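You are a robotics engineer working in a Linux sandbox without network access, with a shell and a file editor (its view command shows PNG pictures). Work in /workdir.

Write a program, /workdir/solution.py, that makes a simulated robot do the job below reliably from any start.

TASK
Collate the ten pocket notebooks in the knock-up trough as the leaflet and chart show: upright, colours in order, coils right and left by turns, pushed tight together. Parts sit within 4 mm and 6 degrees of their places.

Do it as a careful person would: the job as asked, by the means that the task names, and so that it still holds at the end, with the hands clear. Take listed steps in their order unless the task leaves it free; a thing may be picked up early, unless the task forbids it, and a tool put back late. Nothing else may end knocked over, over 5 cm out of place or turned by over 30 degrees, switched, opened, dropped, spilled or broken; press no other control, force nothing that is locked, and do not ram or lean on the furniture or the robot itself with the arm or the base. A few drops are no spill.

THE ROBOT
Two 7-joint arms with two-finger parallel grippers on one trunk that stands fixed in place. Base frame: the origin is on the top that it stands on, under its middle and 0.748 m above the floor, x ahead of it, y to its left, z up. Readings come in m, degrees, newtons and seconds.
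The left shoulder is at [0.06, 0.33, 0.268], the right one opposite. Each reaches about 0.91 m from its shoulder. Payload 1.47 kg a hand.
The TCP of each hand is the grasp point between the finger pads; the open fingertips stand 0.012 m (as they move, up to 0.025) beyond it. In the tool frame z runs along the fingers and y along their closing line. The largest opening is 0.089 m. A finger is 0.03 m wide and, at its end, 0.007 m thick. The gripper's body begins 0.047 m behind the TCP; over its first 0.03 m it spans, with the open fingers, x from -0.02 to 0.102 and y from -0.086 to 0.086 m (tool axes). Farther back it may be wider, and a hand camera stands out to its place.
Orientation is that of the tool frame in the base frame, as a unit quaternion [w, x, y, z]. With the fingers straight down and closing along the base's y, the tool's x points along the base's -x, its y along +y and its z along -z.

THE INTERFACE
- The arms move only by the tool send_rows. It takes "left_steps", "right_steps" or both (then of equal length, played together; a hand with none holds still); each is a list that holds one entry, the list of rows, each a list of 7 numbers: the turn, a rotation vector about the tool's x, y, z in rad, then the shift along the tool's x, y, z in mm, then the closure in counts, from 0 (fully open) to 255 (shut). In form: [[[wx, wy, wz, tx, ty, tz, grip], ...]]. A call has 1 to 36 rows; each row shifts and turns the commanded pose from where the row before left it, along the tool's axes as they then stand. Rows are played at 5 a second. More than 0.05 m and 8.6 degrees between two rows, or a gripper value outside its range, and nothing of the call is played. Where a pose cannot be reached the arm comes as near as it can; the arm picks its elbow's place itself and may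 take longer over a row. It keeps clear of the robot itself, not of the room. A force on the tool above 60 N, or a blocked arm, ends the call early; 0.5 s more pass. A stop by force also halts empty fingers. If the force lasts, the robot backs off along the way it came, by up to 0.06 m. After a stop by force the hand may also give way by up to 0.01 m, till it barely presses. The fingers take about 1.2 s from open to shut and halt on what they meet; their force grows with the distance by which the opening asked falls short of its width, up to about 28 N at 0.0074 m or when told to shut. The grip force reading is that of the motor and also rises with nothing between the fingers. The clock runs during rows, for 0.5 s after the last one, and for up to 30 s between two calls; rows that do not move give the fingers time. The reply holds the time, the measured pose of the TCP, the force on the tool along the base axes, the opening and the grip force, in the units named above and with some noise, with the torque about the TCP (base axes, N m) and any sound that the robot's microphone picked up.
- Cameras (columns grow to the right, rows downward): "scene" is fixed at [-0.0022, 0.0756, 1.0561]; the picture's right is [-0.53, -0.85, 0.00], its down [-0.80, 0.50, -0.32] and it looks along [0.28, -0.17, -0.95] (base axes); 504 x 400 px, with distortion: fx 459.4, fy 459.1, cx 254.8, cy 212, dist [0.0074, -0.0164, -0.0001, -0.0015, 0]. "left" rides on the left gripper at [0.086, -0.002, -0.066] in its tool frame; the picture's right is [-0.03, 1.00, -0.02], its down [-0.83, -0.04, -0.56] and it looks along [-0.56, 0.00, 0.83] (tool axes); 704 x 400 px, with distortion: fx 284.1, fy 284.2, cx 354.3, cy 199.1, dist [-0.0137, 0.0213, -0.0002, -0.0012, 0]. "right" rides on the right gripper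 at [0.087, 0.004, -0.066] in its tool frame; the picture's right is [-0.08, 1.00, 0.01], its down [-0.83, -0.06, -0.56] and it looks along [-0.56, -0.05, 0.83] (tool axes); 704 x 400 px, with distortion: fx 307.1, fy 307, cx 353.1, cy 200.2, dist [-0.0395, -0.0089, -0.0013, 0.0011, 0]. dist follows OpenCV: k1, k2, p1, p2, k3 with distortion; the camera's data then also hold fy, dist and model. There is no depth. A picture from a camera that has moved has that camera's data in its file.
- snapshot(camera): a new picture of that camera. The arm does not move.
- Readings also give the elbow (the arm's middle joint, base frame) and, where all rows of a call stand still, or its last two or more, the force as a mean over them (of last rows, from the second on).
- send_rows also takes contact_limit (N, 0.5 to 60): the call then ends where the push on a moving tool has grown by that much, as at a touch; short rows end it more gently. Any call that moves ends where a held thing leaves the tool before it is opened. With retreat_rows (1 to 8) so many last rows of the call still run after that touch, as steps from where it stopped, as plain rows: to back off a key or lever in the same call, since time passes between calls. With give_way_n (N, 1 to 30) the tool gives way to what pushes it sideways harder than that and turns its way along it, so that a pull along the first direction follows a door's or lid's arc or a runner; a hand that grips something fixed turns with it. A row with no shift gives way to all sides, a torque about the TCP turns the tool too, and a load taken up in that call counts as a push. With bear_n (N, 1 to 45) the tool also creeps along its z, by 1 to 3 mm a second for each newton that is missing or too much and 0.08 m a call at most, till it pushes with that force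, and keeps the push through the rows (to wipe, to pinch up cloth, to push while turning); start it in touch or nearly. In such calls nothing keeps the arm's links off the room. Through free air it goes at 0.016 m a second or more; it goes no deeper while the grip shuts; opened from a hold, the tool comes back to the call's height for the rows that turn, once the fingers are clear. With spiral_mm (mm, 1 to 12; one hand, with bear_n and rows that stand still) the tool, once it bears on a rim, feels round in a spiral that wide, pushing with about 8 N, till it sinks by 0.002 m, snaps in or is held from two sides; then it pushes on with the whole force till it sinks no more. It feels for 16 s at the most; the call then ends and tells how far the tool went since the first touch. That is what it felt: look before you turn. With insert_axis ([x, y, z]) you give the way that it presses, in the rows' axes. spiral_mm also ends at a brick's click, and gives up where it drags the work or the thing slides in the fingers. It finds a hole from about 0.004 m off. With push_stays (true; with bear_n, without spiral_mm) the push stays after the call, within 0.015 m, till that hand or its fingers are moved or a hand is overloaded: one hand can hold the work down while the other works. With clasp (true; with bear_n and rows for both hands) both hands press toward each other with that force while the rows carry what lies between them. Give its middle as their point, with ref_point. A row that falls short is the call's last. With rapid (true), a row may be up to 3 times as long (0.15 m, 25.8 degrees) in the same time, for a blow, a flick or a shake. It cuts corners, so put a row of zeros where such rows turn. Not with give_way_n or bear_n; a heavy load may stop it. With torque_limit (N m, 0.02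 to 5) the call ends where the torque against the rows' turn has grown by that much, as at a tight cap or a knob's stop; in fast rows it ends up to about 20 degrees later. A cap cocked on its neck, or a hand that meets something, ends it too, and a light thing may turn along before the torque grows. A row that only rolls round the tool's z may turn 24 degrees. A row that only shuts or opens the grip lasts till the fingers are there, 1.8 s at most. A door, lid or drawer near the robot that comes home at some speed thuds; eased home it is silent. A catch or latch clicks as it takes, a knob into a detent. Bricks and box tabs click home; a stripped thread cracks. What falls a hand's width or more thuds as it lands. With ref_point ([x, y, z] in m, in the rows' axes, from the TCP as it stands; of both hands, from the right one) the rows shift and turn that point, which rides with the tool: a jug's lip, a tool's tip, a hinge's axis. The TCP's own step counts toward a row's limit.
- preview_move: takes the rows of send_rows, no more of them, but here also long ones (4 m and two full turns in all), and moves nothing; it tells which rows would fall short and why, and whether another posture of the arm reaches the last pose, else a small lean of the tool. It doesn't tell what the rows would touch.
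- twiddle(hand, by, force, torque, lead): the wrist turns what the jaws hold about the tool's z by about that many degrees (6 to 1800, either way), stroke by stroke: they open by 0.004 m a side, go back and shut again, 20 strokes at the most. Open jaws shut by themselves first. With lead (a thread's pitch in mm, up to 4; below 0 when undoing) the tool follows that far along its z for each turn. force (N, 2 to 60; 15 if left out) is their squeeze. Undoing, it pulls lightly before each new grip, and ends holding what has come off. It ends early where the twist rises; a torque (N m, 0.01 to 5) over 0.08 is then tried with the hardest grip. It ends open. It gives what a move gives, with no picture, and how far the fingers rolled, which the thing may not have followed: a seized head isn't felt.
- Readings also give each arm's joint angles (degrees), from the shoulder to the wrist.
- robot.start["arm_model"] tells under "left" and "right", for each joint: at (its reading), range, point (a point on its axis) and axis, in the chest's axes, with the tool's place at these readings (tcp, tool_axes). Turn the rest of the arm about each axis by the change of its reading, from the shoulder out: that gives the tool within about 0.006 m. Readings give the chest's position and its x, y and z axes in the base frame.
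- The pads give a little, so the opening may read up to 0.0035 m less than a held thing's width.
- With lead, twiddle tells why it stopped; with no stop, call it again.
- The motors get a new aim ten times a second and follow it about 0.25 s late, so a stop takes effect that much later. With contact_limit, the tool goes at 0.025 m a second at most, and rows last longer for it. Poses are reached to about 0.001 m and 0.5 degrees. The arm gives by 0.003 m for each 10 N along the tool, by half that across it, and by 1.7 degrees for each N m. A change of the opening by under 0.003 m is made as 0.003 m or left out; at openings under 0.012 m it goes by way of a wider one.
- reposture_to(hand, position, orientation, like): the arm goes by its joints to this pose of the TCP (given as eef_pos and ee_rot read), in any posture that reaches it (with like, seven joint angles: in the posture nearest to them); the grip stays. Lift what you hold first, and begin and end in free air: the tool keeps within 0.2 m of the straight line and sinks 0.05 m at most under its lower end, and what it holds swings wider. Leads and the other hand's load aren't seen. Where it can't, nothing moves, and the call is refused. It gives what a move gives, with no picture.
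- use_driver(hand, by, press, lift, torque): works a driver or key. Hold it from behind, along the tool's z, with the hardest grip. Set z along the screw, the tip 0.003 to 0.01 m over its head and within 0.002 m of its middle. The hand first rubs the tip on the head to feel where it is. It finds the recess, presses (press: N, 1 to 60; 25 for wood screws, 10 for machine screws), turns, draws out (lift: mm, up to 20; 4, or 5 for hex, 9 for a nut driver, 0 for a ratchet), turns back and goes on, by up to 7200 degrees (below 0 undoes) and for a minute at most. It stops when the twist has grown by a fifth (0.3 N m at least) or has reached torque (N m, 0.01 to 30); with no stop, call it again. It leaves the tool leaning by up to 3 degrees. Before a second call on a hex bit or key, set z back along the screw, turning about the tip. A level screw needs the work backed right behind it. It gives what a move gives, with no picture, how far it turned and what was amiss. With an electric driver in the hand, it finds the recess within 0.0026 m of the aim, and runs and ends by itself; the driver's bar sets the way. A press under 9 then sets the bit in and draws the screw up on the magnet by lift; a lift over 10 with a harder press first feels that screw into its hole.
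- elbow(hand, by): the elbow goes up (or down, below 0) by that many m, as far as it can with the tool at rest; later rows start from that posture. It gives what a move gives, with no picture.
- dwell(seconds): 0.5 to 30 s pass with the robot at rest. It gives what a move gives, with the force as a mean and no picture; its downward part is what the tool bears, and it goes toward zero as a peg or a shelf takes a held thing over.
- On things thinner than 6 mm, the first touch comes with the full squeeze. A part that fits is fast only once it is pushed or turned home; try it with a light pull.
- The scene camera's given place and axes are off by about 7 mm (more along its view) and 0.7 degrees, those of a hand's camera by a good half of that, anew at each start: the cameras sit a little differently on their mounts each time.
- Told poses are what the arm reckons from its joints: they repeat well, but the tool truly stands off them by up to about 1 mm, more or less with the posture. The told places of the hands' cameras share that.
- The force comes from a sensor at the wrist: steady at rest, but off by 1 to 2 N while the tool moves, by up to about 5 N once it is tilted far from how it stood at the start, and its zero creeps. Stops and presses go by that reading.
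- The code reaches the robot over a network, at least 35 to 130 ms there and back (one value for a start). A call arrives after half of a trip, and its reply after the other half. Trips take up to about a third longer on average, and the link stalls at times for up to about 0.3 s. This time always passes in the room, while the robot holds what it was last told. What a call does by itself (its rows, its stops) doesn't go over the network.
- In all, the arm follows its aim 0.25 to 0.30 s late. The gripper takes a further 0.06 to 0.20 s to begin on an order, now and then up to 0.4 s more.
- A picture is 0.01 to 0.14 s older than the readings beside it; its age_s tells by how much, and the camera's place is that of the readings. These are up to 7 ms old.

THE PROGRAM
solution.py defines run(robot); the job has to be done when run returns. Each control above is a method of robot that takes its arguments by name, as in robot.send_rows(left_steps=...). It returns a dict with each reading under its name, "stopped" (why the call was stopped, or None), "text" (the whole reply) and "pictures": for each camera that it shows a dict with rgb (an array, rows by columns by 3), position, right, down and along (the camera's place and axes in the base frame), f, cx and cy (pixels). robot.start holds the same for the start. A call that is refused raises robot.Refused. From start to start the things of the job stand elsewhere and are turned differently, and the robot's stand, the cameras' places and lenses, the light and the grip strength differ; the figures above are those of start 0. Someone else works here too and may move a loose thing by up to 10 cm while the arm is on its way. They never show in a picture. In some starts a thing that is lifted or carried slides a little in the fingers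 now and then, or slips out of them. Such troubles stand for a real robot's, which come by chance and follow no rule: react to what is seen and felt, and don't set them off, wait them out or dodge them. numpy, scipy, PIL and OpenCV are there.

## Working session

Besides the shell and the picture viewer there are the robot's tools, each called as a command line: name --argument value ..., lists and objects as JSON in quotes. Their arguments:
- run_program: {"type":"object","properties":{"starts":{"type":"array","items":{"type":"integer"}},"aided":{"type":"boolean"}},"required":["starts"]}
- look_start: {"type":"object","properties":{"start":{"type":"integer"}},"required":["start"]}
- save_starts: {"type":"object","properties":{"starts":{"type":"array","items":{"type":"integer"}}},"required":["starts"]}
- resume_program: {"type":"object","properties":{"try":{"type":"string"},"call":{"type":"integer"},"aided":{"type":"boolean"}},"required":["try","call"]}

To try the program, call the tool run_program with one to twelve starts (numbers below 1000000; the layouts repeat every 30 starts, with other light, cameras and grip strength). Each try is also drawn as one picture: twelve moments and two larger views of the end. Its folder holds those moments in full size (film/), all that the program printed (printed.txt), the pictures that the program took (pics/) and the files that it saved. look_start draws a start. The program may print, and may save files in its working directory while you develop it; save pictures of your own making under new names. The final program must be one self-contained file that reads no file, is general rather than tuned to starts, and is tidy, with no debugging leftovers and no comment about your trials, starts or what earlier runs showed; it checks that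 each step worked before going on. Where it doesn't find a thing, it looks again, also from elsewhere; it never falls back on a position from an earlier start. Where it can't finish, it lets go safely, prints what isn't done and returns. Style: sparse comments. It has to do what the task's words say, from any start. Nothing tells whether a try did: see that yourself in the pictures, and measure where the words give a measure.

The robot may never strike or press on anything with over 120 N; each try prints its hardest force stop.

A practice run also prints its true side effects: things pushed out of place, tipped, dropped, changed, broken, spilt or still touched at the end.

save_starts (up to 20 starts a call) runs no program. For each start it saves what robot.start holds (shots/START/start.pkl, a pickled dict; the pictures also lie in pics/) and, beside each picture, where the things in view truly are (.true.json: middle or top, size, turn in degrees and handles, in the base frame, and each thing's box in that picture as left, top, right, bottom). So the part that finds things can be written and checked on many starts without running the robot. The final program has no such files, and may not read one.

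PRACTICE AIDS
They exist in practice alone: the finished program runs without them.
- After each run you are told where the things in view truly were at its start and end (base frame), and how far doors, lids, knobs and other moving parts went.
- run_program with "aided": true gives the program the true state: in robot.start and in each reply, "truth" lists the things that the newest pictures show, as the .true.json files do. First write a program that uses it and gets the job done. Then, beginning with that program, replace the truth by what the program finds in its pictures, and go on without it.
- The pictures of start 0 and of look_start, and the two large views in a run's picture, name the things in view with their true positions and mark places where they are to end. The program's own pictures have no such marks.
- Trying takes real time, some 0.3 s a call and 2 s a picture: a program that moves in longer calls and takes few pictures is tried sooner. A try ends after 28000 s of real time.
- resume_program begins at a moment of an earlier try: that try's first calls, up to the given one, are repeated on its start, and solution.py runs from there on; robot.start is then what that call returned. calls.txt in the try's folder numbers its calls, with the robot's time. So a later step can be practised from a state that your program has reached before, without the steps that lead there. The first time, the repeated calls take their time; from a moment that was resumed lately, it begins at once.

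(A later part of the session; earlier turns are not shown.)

```bash
cd /workdir && cat src/c_vision.py src/d_read.py src/e_search.py
```

```text
# ---------------------------------------------------------------- pictures

Edges = collections.namedtuple("Edges", "owner spots across offset weight border")


def hue_and_saturation(rgb):
    rgb = np.asarray(rgb, np.float32)
    hsv = cv2.cvtColor(rgb.reshape(-1, 1, 3), cv2.COLOR_RGB2HSV).reshape(rgb.shape)
    return hsv[..., 0], hsv[..., 1] * hsv[..., 2] / (hsv[..., 2] + 8)


def hue_gap(a, b):
    return np.abs((a - b + 180) % 360 - 180)


def sample(image, pixels):
    flat = np.asarray(pixels, np.float32).reshape(-1, 2)
    padded = np.vstack([flat, np.zeros((1024 - len(flat) % 1024, 2), np.float32)])
    values = cv2.remap(image, padded.reshape(-1, 1024, 2), None, cv2.INTER_LINEAR,
                       borderMode=cv2.BORDER_REPLICATE)
    return values.reshape(len(padded), -1)[:len(flat)].reshape(pixels.shape[:-1] + image.shape[2:])


def camera_pose(data):
    axes = np.array([data["right"], data["down"], data["along"]]).T
    return frame(data["position"], Rotation.from_matrix(axes).as_matrix())


def white_of(data):
    """The colour cast: the usual colour of the palest pixels."""
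    rgb = cv2.blur(np.asarray(data["rgb"], np.float32), (5, 5))[::4, ::4].reshape(-1, 3)
    rgb = rgb[rgb.min(1) >= np.percentile(rgb.min(1), 60)]
    return np.median(rgb / rgb.mean(1, keepdims=True), 0)


class Picture:
    """A hand camera's picture, freed of distortion; `free` is where no finger is in it."""

    def __init__(self, data, tool, opening, mount_error, white):
        self.told = camera_pose(data)
        self.pose = self.told @ mount_error
        self.focal = np.array([data["f"], data.get("fy", data["f"])])
        self.centre = np.array([data["cx"], data["cy"]])
        rgb = np.asarray(data["rgb"], np.float32)
        self.size = np.array(rgb.shape[1::-1])
        k = np.array([[self.focal[0], 0, self.centre[0]], [0, self.focal[1], self.centre[1]], [0, 0, 1]])
        maps = cv2.initUndistortRectifyMap(k, np.array(data.get("dist", [0] * 5), float), None, k,
                                           rgb.shape[1::-1], cv2.CV_32FC1)
        rgb = np.clip(cv2.remap(rgb, *maps, cv2.INTER_CUBIC, borderMode=cv2.BORDER_REPLICATE), 0, 255)
        self.rgb = rgb / np.float32(white)
        self.brightness = np.percentile(self.rgb[::4, ::4].min(2), 80)
        self.hue, self.saturation = hue_and_saturation(cv2.GaussianBlur(self.rgb, (0, 0), 0.7))
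        self.tone = cv2.GaussianBlur(np.log(self.rgb + 0.3 * self.rgb.mean()), (0, 0), 0.6)
        free = cv2.remap(np.ones(rgb.shape[:2], np.uint8), *maps, cv2.INTER_NEAREST)
        for box in finger_boxes(tool, opening):
            cv2.fillConvexPoly(free, cv2.convexHull(self.project(box.skin(1)).astype(np.int32)), 0)
        self.free = cv2.erode(free, np.ones((9, 9), np.uint8), borderValue=0).astype(np.float32)

    @property
    def eye(self):
        return self.pose[:3, 3]

    def project(self, points, pose=None):
        pose = self.pose if pose is None else pose
        p = (points - pose[:3, 3]) @ pose[:3, :3]
        return p[..., :2] / np.maximum(p[..., 2:], 0.005) * self.focal + self.centre

    def rays(self, pixels):
        flat = (pixels - self.centre) / self.focal
        return unit(flat @ self.pose[:3, :2].T + self.pose[:3, 2])

    def sees(self, points, boxes, grow=-0.0004):
        seen = sample(self.free, self.project(points)) > 0.5
        for box in boxes:
            seen[seen] = box.hit(self.eye, points[seen] - self.eye, grow) > 1
        return seen

    def cast(self, pixels, boxes):
        """For each pixel: the distance to the nearest box, its index and whether it is coloured there."""
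        rays = self.rays(pixels)
        depths = np.array([box.hit(self.eye, rays) for box in boxes])
        depth, index = np.minimum(depths.min(0), 9), depths.argmin(0)
        coloured = np.zeros(len(pixels))
        for i, box in enumerate(boxes):
            mine = (index == i) & (depth < 9)
            if box.kind == WOOD:
                coloured[mine] = 1
            elif box.kind == COVER:
                spots = box.local(self.eye + rays[mine] * depth[mine, None])
                coloured[mine] = np.abs(spots[:, 0]) > box.half[0] - 1e-6
        return depth, index, coloured

    def find_edges(self, targets, boxes, reach):
        """Look up to `reach` pixels across the targets' visible edges for where they show.

        A wide search takes only borders of coloured against grey, the right way round.
        """
        edges = [box.edges(0.007) for box in targets]
        owner = np.repeat(np.arange(len(targets)), [len(spots) for spots, _ in edges])
        spots, directions = map(np.vstack, zip(*edges))
        seen = self.sees(on_boxes(targets, owner, spots), boxes)
        owner, spots, directions = owner[seen], spots[seen], directions[seen]
        at = self.project(on_boxes(targets, owner, spots))
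        along = unit(self.project(on_boxes(targets, owner, spots + 0.01 * directions)) - at)
        across = along[:, ::-1] * [1, -1]
        contrast = self.cast(at + 0.7 * across, boxes)[2] - self.cast(at - 0.7 * across, boxes)[2]
        offsets = np.arange(-reach - 1.5, reach + 1.6, 0.5)
        line = at[:, None] + offsets[:, None] * across[:, None]

        def slopes(image):
            profile = np.mean([sample(image, line + d * along[:, None]) for d in (-2, 0, 2)], 0)
            return profile[:, 4:] - profile[:, :-4]

        slope = np.maximum(1.5 * contrast[:, None] * slopes(np.minimum(self.saturation, 0.6)), 0)
        if reach <= 3:
            slope = norm(slopes(self.tone), axis=2) * np.where(contrast[:, None], np.minimum(slope / 0.05, 1), 0.6)
        before, middle, after, offsets = slope[:, :-2], slope[:, 1:-1], slope[:, 2:], offsets[3:-3]
        peaks = middle * (middle >= before) * (middle > after)
        best = np.arange(len(at)), np.argmax(peaks * np.exp(-(offsets / reach) ** 2), 1)
        bend = np.minimum(before[best] - 2 * middle[best] + after[best], -1e-6)
        offset = offsets[best[1]] + 0.25 * (before[best] - after[best]) / bend * (peaks[best] > 0)
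        weight = np.clip((peaks[best] - 0.04) / 0.12, 0, 1)
        return Edges(owner, spots, across, offset, weight, contrast != 0)


def fit(pictures, model, others, start, spread, reaches):
    """Fit x so that the boxes of `model(x)` lie on the pictures' edges.

    `model` gives the boxes and the cameras' poses; `spread` is how far x is apt to lie from zero.
    Also gives the share of the coloured borders that then show where they should.
    """
    x = np.array(start, float)
    for reach in reaches:
        targets, cameras = model(x)
        for picture, camera in zip(pictures, cameras):
            picture.pose = camera
        found = [picture.find_edges(targets, targets + others, reach) for picture in pictures]
        edges = Edges(*map(np.concatenate, zip(*found)))

        def places(x):
            boxes, cameras = model(x)
            return np.sum(edges.across * np.vstack([p.project(on_boxes(boxes, e.owner, e.spots), camera)
                                                    for p, e, camera in zip(pictures, found, cameras)]), 1)

        slopes = (np.array([places(x + d) for d in np.eye(len(x)) * 1e-6]) - places(x)) / 1e-6
        stiffness, change = np.diag(1 / np.square(spread)), np.zeros(len(x))
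        for _ in range(8):
            trust = edges.weight / ((reach / 3) ** 2 + (edges.offset - change @ slopes) ** 2)
            change = np.linalg.solve(slopes * trust @ slopes.T + stiffness,
                                     slopes * trust @ edges.offset - stiffness @ x)
        x += change
    shown = (edges.weight > 0.3) & (np.abs(edges.offset) < 1.5)
    return x, shown[edges.border].sum() / max(edges.border.sum(), 12)


# ---------------------------------------------------------------- finding the bench

def resized(points, factor):
    """Points in the bench's frame, once racks and trough have grown about their own middles."""
    anchors = np.clip(np.round(points[:, 1:2] / RACK_Y), -1, 1) * RACK_Y * Y
    return anchors + factor * (points - anchors)


def guess_bench(picture):
    """Lay the model's coloured parts on the picture's, on ever finer grids."""
    colour = np.clip(picture.saturation * 8 - 2.4, -1, 1) * picture.free
    pixels = lattice(*[np.arange(4, n, 7.0) for n in picture.size])
    ahead = picture.rays(picture.centre)
    bench = Bench(frame(picture.eye - 0.75 * ahead * picture.eye[2] / ahead[2]), 1.0)
    bench = Bench(frame(bench.pose[:3, 3] * (1, 1, 0)), 1.0)
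    for step, count, factors in ((0.02, 10, [1]), (0.008, 6, (0.95, 1, 1.05)), (0.003, 4, (0.97, 1, 1.03))):
        books = [bench.pages(bench.slot(i)) for i in range(10)]
        depth, _, coloured = picture.cast(pixels, bench.fixtures + books + bench.room)
        points = apply(inv(bench.pose), picture.eye + depth[:, None] * picture.rays(pixels))
        near = np.all(np.abs(points) < (0.145, 0.33, 0.15), axis=1)
        blurred = cv2.GaussianBlur(colour, (0, 0), 250 * step)
        ticks = np.arange(-count, count + 1) * step
        shifts = lattice(ticks, ticks, [0])
        guesses = []
        for yaw, factor in itertools.product(ticks * 250, factors):
            pose = bench.pose @ turn(Z, yaw)
            spots = picture.project(shifts[:, None] + apply(pose, resized(points[near], factor)))
            scores = sample(blurred, spots) @ (2 * coloured[near] - 1)
            guesses.append((scores.max(), frame(shifts[scores.argmax()]) @ pose, bench.scale * factor))
        bench = Bench(*max(guesses, key=lambda g: g[0])[1:])
    return bench


def fit_bench(pictures, guess, reaches):
    """Fit the bench's pose and scale, the error of the camera's mount and each notebook's lean."""
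    def bench_at(x):
        return Bench(guess.pose @ nudge([*x[:3], 0, 0, x[3]]), guess.scale + x[4])

    def model(x):
        bench = bench_at(x)
        books = [bench.pages(bench.slot(i, lean)) for i, lean in enumerate(x[11:])]
        return bench.fixtures + books, [picture.told @ nudge(x[5:11]) for picture in pictures]

    spread = [0.05, 0.05, 0.004, 0.1, 0.05] + [0.002] * 6 + [1] * 10
    x, support = fit(pictures, model, guess.room, np.zeros(21), spread, reaches)
    return bench_at(x), nudge(x[5:11]), x[11:], support


def fit_notebook(pictures, bench, pose, others, reaches):
    def model(x):
        return [bench.pages(pose @ nudge(x))], [picture.pose for picture in pictures]

    x, support = fit(pictures, model, others, np.zeros(6), [0.002] * 3 + [0.04] * 3, reaches)
    return pose @ nudge(x), support


# ---------------------------------------------------------------- chart and covers

Entry = collections.namedtuple("Entry", "hues coil_side")


def read_chart(picture, bench):
    """The chart's entries in order, or None; `hues` are those of a cover's upper and lower part."""
    grid = lattice([0], np.arange(0.36, 0, -0.001), np.arange(0, -0.46, -0.001))[:, [0, 2, 1]]
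    pixels = picture.project(apply(bench.boards, grid)).reshape(360, 460, 2)
    flat = sample(picture.rgb, pixels)
    vivid = (sample(picture.saturation * picture.free, pixels) > 0.33).astype(np.uint8)
    stats = cv2.connectedComponentsWithStats(cv2.morphologyEx(vivid, cv2.MORPH_OPEN, np.ones((21, 21))))[2]
    patches = sorted([(x, y, w, h) for x, y, w, h, area in stats[1:]
                      if 25 < w < 65 and 40 < h < 95 and area > 0.7 * w * h], key=lambda p: p[1])
    if len(patches) != 10:
        return None
    entries = []
    for x, y, w, h in sorted(patches[:5]) + sorted(patches[5:]):
        patch = flat[y + 4:y + h - 4, x + 6:x + w - 6]
        hues = hue_and_saturation([patch[:h // 3].mean((0, 1)), patch[-h // 7:].mean((0, 1))])[0]
        beside_arrows = flat[np.r_[y:y + h // 3, y + h - h // 3:y + h]]
        left, right = beside_arrows[:, max(x - 4, 0):x].mean(), beside_arrows[:, x + w:x + w + 4].mean()
        entries.append(Entry(hues, 1 if left < right else -1))
    by_turns = all(a.coil_side != b.coil_side for a, b in zip(entries, entries[1:]))
    return entries if by_turns else None


def surface_colour(pictures, bench, pose, spots, normal, boxes):
    """The mean colour at a notebook's spots (mm), and how squarely and fully they were seen."""
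    points = apply(pose, spots * bench.mm)
    total, weight = np.zeros(3), 1e-6
    for picture in pictures:
        square = np.maximum(unit(picture.eye - points) @ pose[:3, :3] @ normal, 0)
        weights = square ** 3 * picture.sees(points, boxes, 0.001) / len(points)
        total += weights @ sample(picture.rgb, picture.project(points)) * 200 / picture.brightness
        weight += weights.sum()
    return total / weight, weight


def hue_mismatch(pictures, bench, pose, boxes, entries):
    """How far the cover that faces the robot is from each entry's hue; a back has the tones swapped."""
    back = int(pose[:3, 0] @ bench.pose[:3, 0] < 0)
    spots = lattice([8 * back - 4], np.linspace(-30, 26, 8), (52, 55, 58))
    colour, _ = surface_colour(pictures, bench, pose, spots, (2 * back - 1) * X, boxes)
    return hue_gap(hue_and_saturation(colour)[0], np.array([entry.hues[back] for entry in entries]))


def coil_evidence(pictures, bench, pose, boxes):
    """Above zero if the long edges look as this pose says: the coil dark, the pages white."""
    evidence = 0
    for y in (38.5, -39.5):
        spots = lattice((-1, 1), [y], np.linspace(-50, 50, 41))
        colour, seen = surface_colour(pictures, bench, pose, spots, np.sign(y) * Y, boxes)
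        evidence += np.sign(y) * min(seen / 0.05, 1) * np.clip(1 - colour.mean() / 125, -0.5, 0.5)
    return evidence


# ---------------------------------------------------------------- a notebook astray

Match = collections.namedtuple("Match", "worth pose support score")


def palette(hues, grey):
    """How a surface's pixels spread over 90 hues by 10 saturations, if a share of them is grey."""
    hue, saturation = lattice(np.arange(2, 360, 4), np.arange(0.05, 1, 0.1)).T
    vivid = np.exp(-0.5 * (hue_gap(hue[:, None], np.array(hues)).min(1) / (16 - 9 * saturation)) ** 2)
    vivid *= np.exp(-0.5 * ((saturation - 0.55) / 0.15) ** 2) if hues is WOOD_HUES else np.clip(saturation - 0.2, 0, 0.6)
    dull = np.exp(-saturation / 0.07)
    return (1 - grey) * vivid / vivid.sum() + grey * dull / dull.sum() + 0.0003


class Search:
    """Looks for one notebook by its hues, in pictures of a scene that is otherwise known."""

    def __init__(self, pictures, bench, hues, boxes):
        self.pictures, self.bench, self.boxes = pictures, bench, boxes
        self.maps = [self.weigh(picture, palette(hues, 0.2)) for picture in pictures]
        self.spots = lattice([0], np.linspace(-35, 32, 8), np.linspace(-57, 57, 12)) * bench.mm

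    def weigh(self, picture, cover):
        """Per second pixel: the log odds of the cover against what should show there, and its distance."""
        bins = (picture.hue // 4 % 90 * 10 + picture.saturation * 10)[::2, ::2].astype(int)
        depth, index, _ = picture.cast(2.0 * lattice(*map(range, bins.shape))[:, ::-1], self.boxes)
        usual = np.zeros(bins.shape)
        for i in np.unique(index):
            box = self.boxes[i]
            grey = {WOOD: 0.1, COVER: 0.3, "boards": 0.6}.get(box.kind, 1)
            near = cv2.dilate(np.uint8(index == i).reshape(bins.shape), np.ones((3, 3)))
            usual = np.maximum(usual, near * palette(box.hues if box.kind == COVER else WOOD_HUES, grey)[bins])
        odds = np.clip(np.log(cover[bins] / usual), -2, 2) * picture.free[::2, ::2]
        return np.float32(odds), np.float32(depth.reshape(bins.shape))

    def at(self, view, points):
        picture, (odds, depth) = self.pictures[view], self.maps[view]
        pixels = picture.project(points) / 2
        return sample(odds, pixels) * (norm(points - picture.eye, axis=-1) < sample(depth, pixels) + 0.004)

    def score(self, poses):
        """The evidence on each pose's covers; little from flat angles, where they glare."""
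        total = np.zeros(len(poses))
        flat = self.spots @ poses[:, :3, :3].transpose(0, 2, 1) + poses[:, None, :3, 3]
        for view, picture in enumerate(self.pictures):
            sight = picture.eye - poses[:, :3, 3]
            square = np.sum(unit(sight) * poses[:, :3, 0], 1)
            points = flat + np.sign(square)[:, None, None] * poses[:, None, :3, 0] * self.bench.thick / 2
            odds = np.maximum(self.at(view, points), -4 * square[:, None] ** 2).mean(1)
            total += odds * np.abs(square) * (0.3 / np.maximum(norm(sight, axis=1), 0.2)) ** 2
        return total

    def best_pose(self):
        """Breed poses from the likeliest middles about the bench."""
        middles = apply(self.bench.pose, lattice(np.arange(-0.4, 0.25, 0.01), np.arange(-0.55, 0.55, 0.01),
                                                 np.arange(-0.004, 0.15, 0.012)))
        random, count = np.random.default_rng(len(self.pictures)), 1500
        votes = sum(np.maximum(self.at(view, middles), -0.5) for view in range(len(self.pictures)))
        poses = np.tile(np.eye(4), (3 * count, 1, 1))
        poses[:, :3, 3] = random.choice(middles[np.argsort(-votes)[:150]], len(poses))
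        poses[:, :3, :3] = Rotation.from_quat(random.normal(size=(len(poses), 4))).as_matrix()
        for spread, kept in zip(np.geomspace(0.012, 0.001, 24), np.geomspace(300, 20, 24).astype(int)):
            best = poses[np.argsort(-self.score(poses))[:kept]]
            steps = random.normal(size=(count, 6)) * spread * random.uniform(0.2, 1.2, (count, 1))
            steps[::10, 3] = random.uniform(-0.1, 0.1, count // 10)
            changes = np.tile(np.eye(4), (count, 1, 1))
            changes[:, :3, 3], changes[:, :3, :3] = steps[:, :3], Rotation.from_rotvec(18 * steps[:, 3:]).as_matrix()
            poses = np.vstack([best, random.choice(best, count) @ changes])
        return best[0]

    def fitted(self, pose, reach):
        pose, support = fit_notebook(self.pictures, self.bench, pose, self.boxes, (reach, 5, 4, 3, 2, 2))
        score = self.score(pose[None])[0]
        return Match(score * support ** 2, pose, support, score)

    def find(self, expected):
        """The notebook's likeliest pose, and whether the pictures really show it there."""
        def better(*matches):
            return max(matches, key=lambda match: match.worth * (1.05 if match is matches[0] else 1))

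        best = self.fitted(expected, 5)
        if best.support < 0.9 or best.score < 0.03:
            best = better(best, self.fitted(self.best_pose(), 8))
            for axis in (Z, Y):
                best = better(best, *[self.fitted(best.pose @ frame(shift * axis), 7)
                                      for shift in (-0.02, -0.01, 0.01, 0.02)])
        middle = frame(-1.6 * self.bench.mm * Y)
        ways = [best.pose @ middle @ turn(axis, 180) @ inv(middle) for axis in (0 * X, X, Y, Z)]
        log("find", len(self.pictures), round(best.support, 2), round(best.score, 2), np.array([self.marks(w) for w in ways]))
        pose = max(ways, key=lambda way: self.marks(way) + 0.4 * (norm(difference(expected, way)[1]) < 0.5))
        return pose, best.support > 0.65 and best.score > 0.03

    def marks(self, pose):
        """How well the title on the front, the label on the back and the coil bear this pose out."""
        total = coil_evidence(self.pictures, self.bench, pose, self.boxes)
        for picture in self.pictures:
            square = unit(picture.eye - pose[:3, 3]) @ pose[:3, 0]
            spots = lattice([4 * np.sign(square)], np.arange(-14, 13), (20, 56, 33, 37, 41, 46, 47.5, 49))
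            points = apply(pose, spots * self.bench.mm)
            seen = picture.sees(points, self.boxes, 0.001).reshape(-1, 8).all(1)
            if seen.mean() > 0.5:
                rgb = sample(picture.rgb, picture.project(points)).reshape(-1, 8, 3)[seen].mean(0)
                plain, *bands = map(np.mean, np.split(rgb.min(1) / rgb.max(1), (2, 5)))
                label, title = np.clip((bands - plain) / (1.1 - plain) / (0.35, 0.1), 0, 1)
                total += square ** 2 * (5 * label - 2.5 if square > 0 else 2 * min(title, 1 - label) - 1)
        return total
```

```bash
cd /workdir && cat dev/harness.py dev/drops.py dev/fake.py dev/lib.py dev/ed.py dev/sum.py dev/strays.py dev/mkresume.py; ls runs | tail -20
```

```text
# ======== dev harness
import pickle, time, traceback
np.set_printoptions(suppress=True, precision=1, linewidth=220)
LOG = open('log.txt', 'w')
import builtins
def log(*a): builtins.print(*a, file=LOG, flush=True)
def print(x):
    log("PRINT", x[:140])
    if not x.startswith("Looking"): builtins.print(x)
JOB = []
def state(j):
    return dict(camera=j.right.camera, lcamera=j.left.camera, opening=j.right.opening, E=j.mount_error, white=j.white,
                bench=j.bench and (j.bench.pose, j.bench.scale), books=[(b.pose, b.hues, b.sure) for b in j.books], slots=[b.slot for b in j.books], pack=[j.books.index(b) for b in j.pack],
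                chart=j.chart and [tuple(e) for e in j.chart], joints=(j.right.joints, j.left.joints),
                held=[(a.book and j.books.index(a.book), a.grasp, a.asked, a.opening) for a in (j.right, j.left)])
class Proxy:
    def __init__(s, r):
        s.r = r; s.start = r.start; s.Refused = r.Refused; s.n = 0; s.k = 0; s.truth = None
        pickle.dump(dict(r.start), open('start.pkl', 'wb'))
    def __getattr__(s, name):
        def call(**k):
            s.k += 1
            try: r = getattr(s.r, name)(**k)
            except s.Refused as e:
                log(s.k, name, k.get('hand'), np.round(k.get('like', 0)), 'REFUSED', str(e)[:150]); raise
            h = k.get('hand') or ('left' if 'left_steps' in k else 'right')
            if name == 'snapshot':
                s.truth = r.get('truth')
                pickle.dump(dict(state(JOB[0]), data=r['pictures']['right'], truth=s.truth), open(f's{s.n}.pkl', 'wb')); log(s.k, 'snap', s.n); s.n += 1
            elif name == 'preview_move':
                if 'every row' not in r['text']: log(s.k, 'preview', r['text'][:200])
            else:
                j = JOB[0]; p = np.array(r[h + '_eef_pos']); p = apply(inv(j.bench.pose), p) if j.bench else p
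                log(s.k, name[:6], h[0], r['time'], (p * 1000).round(), np.round(r[h + '_joint angles']), 'F', r[h + '_ft_force'], 'o', r[h + '_opening'], (r['stopped'] or '')[25:75])
            return r
        return call
_init = Job.__init__
def init(s, r): _init(s, r); JOB.append(s)
Job.__init__ = init
def traced(name):
    f = getattr(Job, name)
    def g(s, *a, **k):
        log('>', name, s.robot.k, a[0].side if a and isinstance(a[0], Arm) else '', (round(a[2].cost, 1), round(a[2].width, 3)) if name == 'grip' else ''); t = time.process_time()
        if name != 'grip': pickle.dump(state(s), open(f'k{s.robot.k}.pkl', 'wb'))
        r = f(s, *a, **k)
        if name == 'locate':
            b = a[0]; P = inv(s.bench.pose) @ b.pose; T = [t for t in s.robot.truth or [] if t['name'] == 'pocket notebook']
            tr = min(T, key=lambda t: norm(t['centre'] - b.pose[:3, 3])) if T else None
            log('< LOC', (P[:3, 3] * 1000).round(), 'n', P[:3, 0], 'head', P[:3, 2], 'err', tr and ((b.pose[:3, 3] - tr['centre']) * 1000, tr.get('tilt'), round(np.degrees(np.arccos(P[2, 2])))))
        elif time.process_time() - t > 8 or r is False: log('<', name, r, 'cpu', round(time.process_time() - t))
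        return r
    setattr(Job, name, g)
for _n in ('locate', 'pick', 'grip', 'insert', 'hand_over', 'lay_down', 'push_tight', 'slide'):
    if hasattr(Job, _n): traced(_n)
_run = run
def run(robot):
    t = time.process_time()
    _run(Proxy(robot))
    log('cpu', time.process_time() - t)

# ======== dev: forced drops
P_DROP = 0.6
_get = Proxy.__getattr__
def dropping(s, name):
    call = _get(s, name)
    if name != 'reposture_to': return call
    def f(**k):
        j = JOB[0]; arm = getattr(j, k['hand'])
        if 'rng' not in s.__dict__: s.rng = np.random.default_rng(int(s.start['pictures']['scene']['rgb'].sum()) + SEED); s.done = set()
        if arm.book and id(arm.book) not in s.done:
            s.done.add(id(arm.book))
            if s.rng.random() < P_DROP:
                u = s.rng.uniform(-0.03, 1); q0, q1 = arm.joints, np.array(k['like'])
                q = q0 + (q1 - q0) * max(u, 0); T = arm.chain(q)[2]
                if u > 0 and not arm.swing(T, q): return call(**k)
                T2 = arm.chain(q0 + (q1 - q0) * np.clip(u + 28 / np.abs(q1 - q0).max(), 0, 1))[2] if u > 0 else frame(u * 0.6 * Z) @ arm.tool
                arm.asked = 0.0227; rows = arm.rows([T2], 0.04); arm.asked = SHUT
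                for r in rows[:1 if u > 0 else -1]: r[6] = 255
                r = dict(_get(s, 'send_rows')(**{arm.side + '_steps': [rows + [[0] * 6 + [190], [0] * 6 + [255]]]}))
                r['stopped'] = 'the held thing left the tool'; log('DROP', round(u, 2), j.books.index(arm.book)); return r
        return call(**k)
    return f
Proxy.__getattr__ = dropping
SEED = 0
import lib
from lib import *
import kin,time
LOGS=[]
lib.log=lambda *a:LOGS.append(a)
HUES=dict(P=(333,336),R=(355,356),G=(135,135),B=(208,205),U=(320,285),O=(50,32))
class Fake:
    class Refused(Exception): pass
    def __init__(s,n):
        s.start=pickle.load(open(f'shots/{n}/start.pkl','rb')); s.st=dict(s.start); s.A={h:Arm(s,h) for h in ('left','right')}; s.t=0; s.swings=[]; s.width=0.008
    def put(s,h,T,q,stopped=None):
        x=Rotation.from_matrix(T[:3,:3]).as_quat(); s.st.update({h+'_eef_pos':T[:3,3],h+'_ee_rot':[x[3],*x[:3]],h+'_joint angles':q,'stopped':stopped}); return dict(s.st)
    def reposture_to(s,hand,position,orientation,like):
        q0=np.array(s.st[hand+'_joint angles']); s.t+=np.abs(like-q0).max()/48+.7; s.swings.append((hand,q0,np.array(like)))
        return s.put(hand,frame(position,Rotation.from_quat([*orientation[1:],orientation[0]]).as_matrix()),like)
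    def preview_move(s,**k): return {'text':'every row is in reach'}
    def dwell(s,**k): return dict(s.st,stopped=None)
    def send_rows(s,left_steps=None,right_steps=None,**k):
        h='left' if left_steps else 'right'; T=tool_of(s.st,h); q=s.st[h+'_joint angles']
        for r in (left_steps or right_steps)[0]:
            T=T@nudge([*np.array(r[3:6])/1000,*r[:3]]); s.t+=.2
        q=s.A[h].solve(T,q); assert q is not None,'rows out of reach'
        s.st[h+'_opening']=s.width if r[6]==255 else float(np.interp(r[6],(0,100,150,190,220,255),(OPEN,.054,.0369,.0227,.012,0)))
        return s.put(h,T,q)
def fake_job(n):
    r=Fake(n); j=Job(r); C,s=kin.cell(n); j.snapshot=lambda:None
    g=j.grip
    def grip(arm,book,grasp,way): r.width=grasp.width; LOGS.append(('grip',arm.side,round(grasp.cost,1))); return g(arm,book,grasp,way)
    j.grip=grip
    j.park(j.left); e,a=OVERVIEWS[0]; T=facing(e,np.subtract(a,e),X)@inv(j.right.camera); j.right.swing(T,next(j.right.postures(T)))
    j.bench=Bench(C,s); j.grasps=grasps_for(j.bench)
    j.books=[Notebook(j.bench.slot(i,1.6),np.array(HUES[c],float)) for i,c in enumerate('BOPRGUGRPB')]
    j.chart=[Entry(np.array(HUES[c],float),1 if i%2 else -1) for i,c in enumerate('PRGBUGRPOB')]
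    return r,j
def restore(run,k):
    d=pickle.load(open(f'runs/{run}/k{k}.pkl','rb')); r=Fake.__new__(Fake)
    r.start=pickle.load(open(f'runs/{run}/start.pkl','rb')); r.st=dict(r.start); r.A={h:Arm(r,h) for h in ('left','right')}; r.t=0; r.swings=[]; r.width=.008
    j=Job(r); j.snapshot=lambda:None; j.bench=Bench(*d['bench']); j.grasps=grasps_for(j.bench); j.chart=[Entry(*e) for e in d['chart']]
    for (P,h,s),S in zip(d['books'],d['slots']): b=Notebook(S,h); b.pose=P; b.sure=s; j.books.append(b)
    j.pack=[j.books[i] for i in d['pack']]
    for a,q,(i,g,asked,o) in zip((j.right,j.left),d['joints'],d['held']):
        r.st[a.side+'_opening']=o; a.read(r.put(a.side,a.chain(q)[2],q)); a.book=None if i is None else j.books[i]; a.grasp=g; a.asked=asked
    g=j.grip
    def grip(arm,book,grasp,way): r.width=grasp.width; LOGS.append(('grip',arm.side,round(grasp.cost,1))); return g(arm,book,grasp,way)
    j.grip=grip
    return j
def last_k(run): return max(int(re.search(r'k(\d+)',os.path.basename(f))[1]) for f in glob.glob(f'runs/{run}/k*.pkl'))
import sys,pickle,glob,re,os
os.environ['OMP_NUM_THREADS']=os.environ['OPENBLAS_NUM_THREADS']='1'
sys.path.insert(0,'/workdir'); from mont import mont
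for f in sorted(glob.glob('/workdir/src/*.py')): exec(compile(open(f).read(),f,'exec'))
np.set_printoptions(suppress=True,precision=1,linewidth=200)
def tool_of(d,h):
    q=d[h+'_ee_rot']; return frame(d[h+'_eef_pos'],Rotation.from_quat([*q[1:],q[0]]).as_matrix())
def loadpic(f,E=np.eye(4),opening=0.0887):
    d=pickle.load(open(f,'rb')); h=list(d['pictures'])[0]
    st=pickle.load(open('/workdir/shots/%s/start.pkl'%re.search(r'start(\d+)',f)[1],'rb'))
    tool=camera_pose(d['pictures'][h])@inv(camera_pose(st['pictures'][h]))@tool_of(st,h)
    w=white_of(pickle.load(open(os.path.dirname(f)+f'/{h}0.pkl','rb'))['pictures'][h])
    p=Picture(d['pictures'][h],tool,opening,E,w); p.truth=d.get('truth'); p.tool=tool; return p
def draw(p,boxes,occl=None,sc=2,col=(0,255,0),im=None):
    if im is None:
        im=cv2.resize(np.clip(p.rgb[...,::-1]*(0.6+0.4*p.free[...,None]),0,255).astype(np.uint8),None,fx=sc,fy=sc,interpolation=cv2.INTER_CUBIC)
    for b in boxes:
        pts=apply(b.pose,b.edges(0.003)[0]*b.half); pts=pts[p.sees(pts,occl or boxes)]
        for q in (p.project(pts)+.5)*sc-.5: cv2.circle(im,tuple(np.round(q).astype(int)),0 if sc<2 else 1,col,-1)
    return im
RUNS=['007_start%d'%i for i in (0,1,2,3,4,5,6,7,8,9,10,14)]+['006_start12','006_start25','005_start13','005_start11']
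def snap(run,n,E=None):
    d=pickle.load(open(f'/workdir/runs/{run}/s{n}.pkl','rb'))
    p=Picture(d['data'],camera_pose(d['data'])@inv(d['camera']),d['opening'],d['E'] if E is None else E,white_of(d['data']) if d['white'] is None else d['white']); p.d=d
    p.bench=d['bench'] and Bench(*d['bench']); p.truth=[t for t in d['truth'] or [] if t['name']=='pocket notebook']; return p
log=lambda *a:None
def sub(f,*pairs):
    import glob
    f=glob.glob('/workdir/src/'+f+'_*.py')[0] if len(f)==1 else f
    s=open(f).read()
    for a,b in zip(pairs[::2],pairs[1::2]):
        if isinstance(a,tuple):
            i=s.index(a[0]); j=s.index(a[1],i+1) if a[1] else len(s); s=s[:i]+b+s[j:]
        else:
            assert a in s,(f,a); s=s.replace(a,b)
    open(f,'w').write(s)
import sys,glob,re
for f in sorted(glob.glob(f'runs/{sys.argv[1]}*/log.txt')):
    o=''
    for l in open(f):
        if l.startswith('DROP'): o+=f' D@{k}:'
        elif re.match(r'\d+ ',l):
            k=l.split()[0]
            if 'held thing left' in l: o+=f'(slip@{k})'
            if 'passed its' in l or 'blocked' in l: o+=f'(BUMP@{k})'
        elif l.startswith('drag'): o+='d' if 'True' in l else 'p'
        elif l.startswith('> grip'): o+='W' if re.search(r'0\.0[78]\d?\)\)',l) else 'g'
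        elif l.startswith('> hand'): o+='H'
        elif l.startswith('< hand_over False'): o+='!'
        elif l.startswith('> lay'): o+=f'L@{k}'
        elif l.startswith('placed'): o+=f'[{l.split()[1]}]'
        elif l.startswith('push'): o+='T'
        elif 'not be taken' in l: o+=f'(miss@{k})'
        elif l.startswith('PRINT Not') or l.startswith('PRINT Stuck'): o+=f' STUCK@{k}'
        elif l.startswith('cpu'): o+=' cpu'+l.split()[1].split('.')[0]
    print(f.split('/')[1],o[:420])
from lib import *
ims=[]
for run in sys.argv[1:]:
    run,*which=run.split(':'); L=open(f'runs/{run}/log.txt').read().split('\n'); out=[]
    for i,l in enumerate(L):
        if l.startswith('> locate'): snaps=[]
        if re.match(r'\d+ snap',l) and 'snaps' in dir(): snaps.append(int(l.split()[2])); k=int(l.split()[0])
        if l.startswith('located') and len(snaps)>1: out.append((snaps[-3:],int(l.split()[1]),k))
    for n,(sn,bi,k) in enumerate(out):
        if which and str(n) not in which and str(n-len(out)) not in which: continue
        f=f'runs/{run}/k{k}.pkl'
        for s in sn[:2]:
            p=snap(run,s); P=pickle.load(open(f,'rb'))['books'][bi][0] if os.path.exists(f) else p.d['books'][bi][0]
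            im=draw(p,[p.bench.pages(P)],sc=1); q=p.project(apply(P,np.array([(0,0,.062),(0,.04,0)]))).astype(int)
            cv2.putText(im,'H',tuple(q[0]),0,.6,(0,255,255),2); cv2.putText(im,'C',tuple(q[1]),0,.6,(0,255,255),2)
            im=np.ascontiguousarray(im[50:350,200:500]); cv2.putText(im,f'{run[9:]}:{n} k{k}',(3,15),0,.5,(255,255,255),2); ims.append(im)
mont(ims,4 if len(ims)<=12 else 6,'v/a.png')
import sys,pickle,base64,zlib,os
S=[]
for a in sys.argv[1:]:
    run,k=a.split(':'); st=pickle.load(open(f'runs/{run}/start.pkl','rb')); st.pop('truth',0)
    for p in st['pictures'].values(): p['rgb']=None
    S.append((st,pickle.load(open(f'runs/{run}/k{k}.pkl','rb')),int(k)))
open('/tmp/res.py','w').write('''
import base64, zlib
STATES = pickle.loads(zlib.decompress(base64.b64decode(%r)))
def run(robot):
    now = robot.start
    st, d, k = min(STATES, key=lambda s: norm(s[1]['joints'][0] - now['right_joint angles']))
    p = Proxy(robot); p.start = st; p.k = k; j = Job(p); pickle.dump(st, open('start.pkl', 'wb'))
    j.bench = Bench(*d['bench']); j.grasps = grasps_for(j.bench); j.chart = [Entry(*e) for e in d['chart']]; j.mount_error, j.white = d['E'], d['white']
    for (P, h, s), S in zip(d['books'], d['slots']):
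        b = Notebook(S, h); b.pose = P; b.sure = s; j.books.append(b)
    j.pack = [j.books[i] for i in d['pack']]
    for a, (i, g, asked, o) in zip((j.right, j.left), d['held']):
        a.read(now); a.book = None if i is None else j.books[i]; a.grasp = g; a.asked = asked
    n = len(j.pack); step = j.step; j.step = lambda: len(j.pack) > n or step()
    try: j.collate(); print('ok')
    except Stuck as e: print('Stuck ' + str(e))
'''%base64.b64encode(zlib.compress(pickle.dumps(S))))
os.system('sh build.sh dev/harness.py /tmp/res.py')
015_start13
015_start24
015_start3
015_start5
015_start7
015_start9
016_start11
017_start13
018_start13
019_start13
020_start1
020_start12
020_start14
020_start2
020_start25
020_start37
020_start4
020_start6
020_start7
020_start8
```

```bash
cd /workdir && python3 dev/sum.py 020 && python3 dev/strays.py 020_start1:-1 020_start2:-1 020_start4:-1 020_start6:-1 020_start7:-1 020_start8:-1 020_start12:-1 020_start14:-1 020_start25:-1
```

```text
020_start1 g D@26:g[0]g[1]g D@91:g[2]g D@135:g[3]Tg D@184:WH(slip@206)WH(slip@238)WHg[4]g D@293:ddWH(slip@357)ddddddd STUCK@535 cpu298
020_start12 g D@26:gHg[0]g[1]Tg D@120:WHgHg(BUMP@172)[2]g D@196:g[3]g D@243:g[4]g D@409: STUCK@424 cpu139
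020_start14 g D@25:g[0]g D@62:g[1]g[2]g[3]g D@152:g[4]g D@194:ddddd STUCK@308 cpu158
020_start2 g D@26:ddg D@91:dd STUCK@158 cpu239
020_start25 g[0]g D@45:g[1]g D@89:g[2]g D@203:g[3]g(slip@257)ddWHg[4]g[5]g D@377:g[6]g D@431:ddddddddd STUCK@565 cpu205
020_start37 g D@26:g D@57:g[0]g[1]g D@128:dWHg[2]g D@250:WHg[3]g D@305: STUCK@356 cpu254
020_start4 g[0]g[1]g D@64:gH!L@94dddddddddg D@372:WHgHg[2]g D@439:[3]g D@462:ddddddddd STUCK@715 cpu333
020_start6 g D@26:g[0]g D@71:g[1]g[2]g[3]g[4]g D@181:g[5]Tg(miss@227)g D@245:WHg[6]dddddddpd STUCK@627 cpu245
020_start7 g D@26:g[0]g[1]Tg D@114:g D@150:dddd STUCK@253 cpu224
020_start8 g D@26:g[0]g D@70:g D@95:g[1]g[2]g D@163:[3]g D@189:g[4]g D@237:g[5]ddddddddd STUCK@448 cpu262
```

View /workdir/v/a.png

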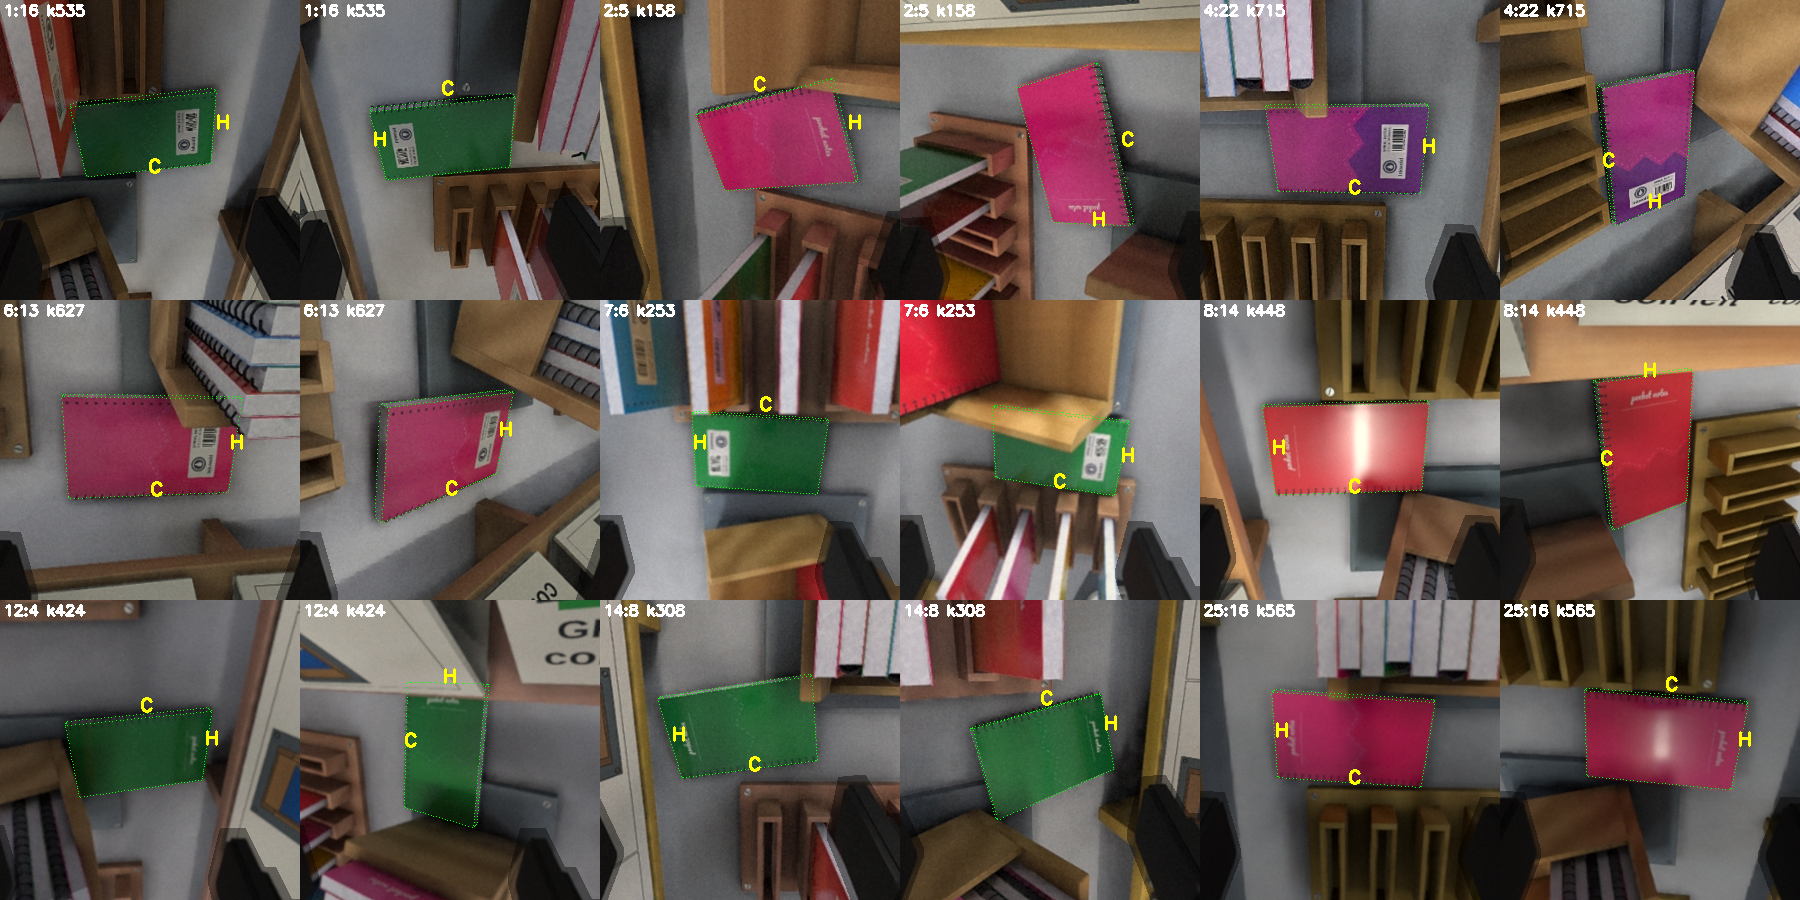

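```bash
cd /workdir && for r in 25 4 8 1 14 7 2; do echo == $r; grep -E "^(< LOC|drag)" runs/020_start$r/log.txt | tail -12 | cut -c1-90; done
```

```text
== 25
drag True [30.  0.  0.]
< LOC [84. 97. -0.] n [ 0.  -0.2 -1. ] head [ 1.  0. -0.] err (array([ 0.3,  1.9, -0.8]), 
drag True [-30.   0.   0.]
< LOC [60. 98. -0.] n [-0.  -0.2 -1. ] head [ 1.  0. -0.] err (array([ 0.6,  0.9, -0.6]), 
drag True [30.  0.  0.]
< LOC [89. 98. -0.] n [ 0.  -0.2 -1. ] head [1. 0. 0.] err (array([ 0.3,  1.6, -0.8]), 90,
drag True [-30.   0.   0.]
< LOC [64. 97.  0.] n [-0.  -0.2 -1. ] head [ 1. -0. -0.] err (array([ 0.4,  0.8, -0.2]), 
drag True [30.  0.  0.]
< LOC [92. 97.  0.] n [ 0.  -0.2 -1. ] head [1. 0. 0.] err (array([ 1.1,  1.4, -0.3]), 90,
drag True [-30.   0.   0.]
< LOC [67. 99. -0.] n [-0.  -0.2 -1. ] head [ 1.  -0.1 -0. ] err (array([ 0.5,  1.2, -0.4]
== 4
drag True [30. -0.  0.]
< LOC [ 82. -91.   0.] n [ 0.  -0.2  1. ] head [ 1.  0. -0.] err (array([ 0.5, -0. , -0.5]
drag True [-29.   -7.8   0. ]
< LOC [ 65. -95.  -0.] n [ 0.  -0.2  1. ] head [ 1.  0. -0.] err (array([-0.2,  0.3, -1.2]
drag True [30. -0.  0.]
< LOC [ 92. -96.  -0.] n [ 0.  -0.2  1. ] head [ 1.  0. -0.] err (array([ 0.2,  0.3, -0. ]
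drag True [-30.   0.   0.]
< LOC [ 70. -94.  -0.] n [ 0.  -0.2  1. ] head [ 1.  0. -0.] err (array([-0.1,  0.3, -1.1]
drag True [-30.   0.   0.]
< LOC [ 43. -94.   0.] n [ 0.  -0.2  1. ] head [ 1.  0. -0.] err (array([-0.1, -0.5, -0.8]
drag True [30. -0.  0.]
< LOC [ 73. -93.  -0.] n [ 0.  -0.2  1. ] head [ 1.  0. -0.] err (array([ 0.5, -0.4, -1.1]
== 8
drag True [-21.2  21.2   0. ]
< LOC [  99. -101.    4.] n [-0.1 -0.  -1. ] head [ 1.   0.  -0.1] err (array([ 0.1, -0.3,
drag True [-21.2  21.2   0. ]
< LOC [  99. -101.    4.] n [-0.1 -0.  -1. ] head [ 1.   0.  -0.1] err (array([-0.1,  0.4,
drag True [-29.    7.8   0. ]
< LOC [ 99. -99.   3.] n [-0.1 -0.  -1. ] head [ 1.   0.  -0.1] err (array([-0.2, -0.4, -0
drag True [-29.    7.8   0. ]
< LOC [ 89. -95.   0.] n [-0.   0.2 -1. ] head [ 1.  0. -0.] err (array([-0.4,  0.3, -0.7]
drag True [-30.   0.   0.]
< LOC [ 89. -95.   1.] n [-0.   0.2 -1. ] head [ 1.  0. -0.] err (array([-0.3, -0.3, -0.2]
drag True [-30.   0.   0.]
< LOC [ 88. -94.   1.] n [-0.   0.2 -1. ] head [ 1.  0. -0.] err (array([-0.6,  0.2, -0.3]
== 1
drag True [ -0. -30.   0.]
< LOC [ 89. 102.  -2.] n [ 0.  -0.1  1. ] head [ 0.9 -0.4 -0. ] err (array([-0.1, -0. , -0
drag True [ -0. -30.   0.]
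< LOC [ 90. 101.  -2.] n [ 0.  -0.1  1. ] head [ 0.9 -0.3 -0. ] err (array([ 0.2,  0.2, -0
drag True [ -7.8 -29.    0. ]
< LOC [ 90. 101.  -2.] n [ 0.  -0.1  1. ] head [ 1.  -0.3 -0. ] err (array([-0.3,  0.4,  0
drag True [-30.   0.   0.]
< LOC [ 73. 104.  -6.] n [0. 0. 1.] head [ 1.  -0.1 -0. ] err (array([ 0.1, -0.2,  0. ]), 
drag True [ 0. 30.  0.]
< LOC [ 73. 108.  -7.] n [0. 0. 1.] head [ 1.  0. -0.] err (array([ 0.1, -0. , -0.2]), 90,
drag True [29.   7.8  0. ]
< LOC [ 88. 107.  -6.] n [0. 0. 1.] head [ 1.   0.1 -0. ] err (array([-0. ,  0. ,  0.1]), 
== 14
< LOC [17.  1. 84.] n [-0.9 -0.   0.4] head [ 0.4 -0.   0.9] err (array([ 0.2,  0.6, -1.5]
< LOC [118. 107.   1.] n [-0.1  0.  -1. ] head [ 1.   0.  -0.1] err (array([-0.1, -0.1, -1
drag True [-29.   -7.8   0. ]
< LOC [106. 104.   2.] n [-0.1  0.  -1. ] head [ 1.   0.  -0.1] err (array([-0. , -0.4, -0
drag True [ -7.8 -29.    0. ]
< LOC [104.  96.  -1.] n [-0.  -0.2 -1. ] head [ 1.   0.1 -0. ] err (array([ 0.3, -0.7, -1
drag True [ 15. -26.   0.]
< LOC [118.  71.   0.] n [-0.1  0.  -1. ] head [ 1.  -0.1 -0.1] err (array([ 0.2, -0.6, -1
drag True [-28.3  28.3   0. ]
< LOC [115.  72.   0.] n [-0.1  0.  -1. ] head [ 1.  -0.1 -0.1] err (array([-0.3,  0. , -1
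drag True [-15.  26.   0.]
< LOC [104.  90.   1.] n [-0.  -0.2 -1. ] head [ 1.   0.1 -0. ] err (array([-0.1, -0.6, -1
== 7
< LOC [47. -1. 72.] n [-0.9 -0.   0.3] head [ 0.3 -0.   0.9] err (array([-0.2,  0.4, -1.2]
< LOC [38.  4. 82.] n [ 0.9 -0.  -0.4] head [ 0.4 -0.   0.9] err (array([-1.6,  1.8,  5.5]
< LOC [109. -83.   1.] n [ 0.1 -0.1  1. ] head [ 0.8 -0.6 -0.1] err (array([-0.6, -0.1, -0
< LOC [-20. 115.  22.] n [-0.  -0.3  0.9] head [-1.  -0.2 -0.1] err (array([-0.4,  0.3, -0
drag True [-135.2  -36.2    0. ]
< LOC [-21. 116.  16.] n [ 0.  -0.5  0.9] head [-1.  -0.2 -0.1] err (array([-0.7, -0.5, -1
drag True [-52. -30.   0.]
< LOC [-21. 116.  16.] n [ 0.  -0.5  0.9] head [-1.  -0.2 -0.1] err (array([-0.9, -0.6, -1
drag True [-140.    0.    0.]
< LOC [-20. 114.   0.] n [ 0.  -0.1  1. ] head [-1. -0.  0.] err (array([-0.3, -0.4, -1.3]
drag True [-150.    0.    0.]
< LOC [-25. 111.  -0.] n [ 0.  -0.1  1. ] head [-1.   0.1  0. ] err (array([-0.1, -0.4, -0
== 2
< LOC [ 115. -109.   14.] n [-0.3 -0.2 -0.9] head [ 0.7  0.6 -0.4] err (array([-0.5,  0.4,
drag True [-25.   43.3   0. ]
< LOC [110. -91.  -1.] n [-0.  -0.1 -1. ] head [ 0.7  0.7 -0.1] err (array([-0.4,  0.2, -0
drag True [ 0. 30.  0.]
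< LOC [118. -80.  -5.] n [ 0.  0. -1.] head [0.6 0.8 0. ] err (array([-0. ,  1. , -0.3]), 
< LOC [109.  22.   1.] n [-0.1 -0.1 -1. ] head [-1.   0.1  0.1] err (array([-0.5, -0.6, -0
drag True [-18.1  67.6   0. ]
< LOC [98. 77.  1.] n [-0.  -0.2 -1. ] head [-1. -0.  0.] err (array([-0.4, -0.2, -0.9]), 
drag True [-7.8 29.   0. ]
< LOC [ 88. 100.  -2.] n [-0.  -0.1 -1. ] head [-1.  -0.3  0. ] err (array([-0.3, -0.5, -1
```

```bash
cd /workdir && grep -A4 "^drag" runs/020_start25/log.txt | tail -42 | cut -c1-190
```

```text
--
drag True [-30.   0.   0.]
477 send_r r 890.2 [ 85. 111.  30.] [ 75.  36.  -2. 100. -19.  64. 112.] F [-1.0, -1.2, 1.0] o 0.0 and): the force on the tool changed by as much as 
478 send_r r 892.5 [ 56. 110.  30.] [ 76.  32.  -1. 106. -19.  62. 115.] F [1.2, 0.6, 4.0] o 0.0 
479 send_r r 895.9 [ 60. 139.  90.] [ 78.  30.   0.  98. -18.  72. 114.] F [-0.8, -0.9, -0.7] o 0.0 
> locate 479  
--
drag True [30.  0.  0.]
490 send_r r 923.7 [ 55. 119.  27.] [ 69.  23.   1. 121.  -7.  39. -74.] F [-0.8, -0.4, 0.4] o 0.0 and): the force on the tool changed by as much as 
491 send_r r 926.0 [ 84. 120.  27.] [ 68.  27.   1. 115.  -7.  41. -76.] F [-3.1, -1.5, 5.3] o 0.0 
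492 send_r r 929.4 [ 81. 125.  94.] [ 67.  20.   2. 113.  -6.  50. -77.] F [-1.1, -0.4, -0.9] o 0.0 
> locate 492  
--
drag True [-30.   0.   0.]
503 send_r r 955.4 [ 83. 120.  27.] [ 68.  27.   1. 116.  -6.  40. -46.] F [-0.8, -0.3, 0.5] o 0.0 and): the force on the tool changed by as much as 
504 send_r r 957.6 [ 55. 121.  27.] [ 69.  23.   1. 121.  -7.  38. -44.] F [1.0, 0.5, 4.3] o 0.0 
505 send_r r 961.1 [ 57. 125.  94.] [ 68.  16.   3. 118.  -6.  48. -45.] F [-0.8, -0.4, -0.9] o 0.0 
> locate 505  
--
drag True [30.  0.  0.]
517 send_r r 994.8 [ 59. 121.  27.] [ 71.  24.  -1. 120.  -6.  39. -46.] F [-1.1, -0.3, 0.4] o 0.0 and): the force on the tool changed by as much as 
518 send_r r 997.1 [ 89. 120.  27.] [ 69.  28.  -1. 114.  -5.  41. -47.] F [-2.5, -1.7, 3.7] o 0.0 
519 send_r r 1000.5 [ 86. 125.  95.] [ 69.  20.   0. 112.  -5.  50. -47.] F [-0.9, -0.6, -0.5] o 0.0 
> locate 519  
--
drag True [-30.   0.   0.]
530 send_r r 1026.8 [ 89. 118.  27.] [  63.   26.    4.  117.   -3.   37. -141.] F [-0.9, 0.5, 0.1] o 0.0 and): the force on the tool changed by as much as 
531 send_r r 1029.0 [ 62. 118.  26.] [  64.   23.    4.  123.   -4.   34. -139.] F [1.1, 1.4, 3.9] o 0.0 
532 send_r r 1032.4 [ 61. 118.  93.] [  62.   15.    6.  121.   -2.   44. -140.] F [-1.4, -0.3, -0.6] o 0.0 
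> locate 532  
--
drag True [30.  0.  0.]
543 send_r r 1066.9 [ 64. 117.  27.] [  65.   23.    3.  123.   -2.   34. -140.] F [-1.3, 0.4, 0.0] o 0.0 and): the force on the tool changed by as much as 
544 send_r r 1069.2 [ 93. 118.  26.] [  64.   26.    3.  117.   -2.   37. -142.] F [-3.0, -1.0, 4.2] o 0.0 
545 send_r r 1072.6 [ 90. 117.  94.] [  62.   18.    5.  116.   -2.   46. -142.] F [-1.3, 0.1, -0.6] o 0.0 
> locate 545  
--
drag True [-30.   0.   0.]
556 send_r r 1098.6 [112. 117.  27.] [  64.   29.    1.  112.   -1.   39. -144.] F [-1.1, 0.5, 0.4] o 0.0 and): the force on the tool changed by as much as 
557 send_r r 1100.8 [ 85. 118.  26.] [  66.   25.    2.  118.   -2.   36. -142.] F [1.1, 1.0, 4.7] o 0.0 
558 send_r r 1104.2 [ 85. 117.  92.] [  64.   18.    3.  116.   -1.   46. -142.] F [-1.2, -0.2, -0.7] o 0.0 
> locate 558  
```

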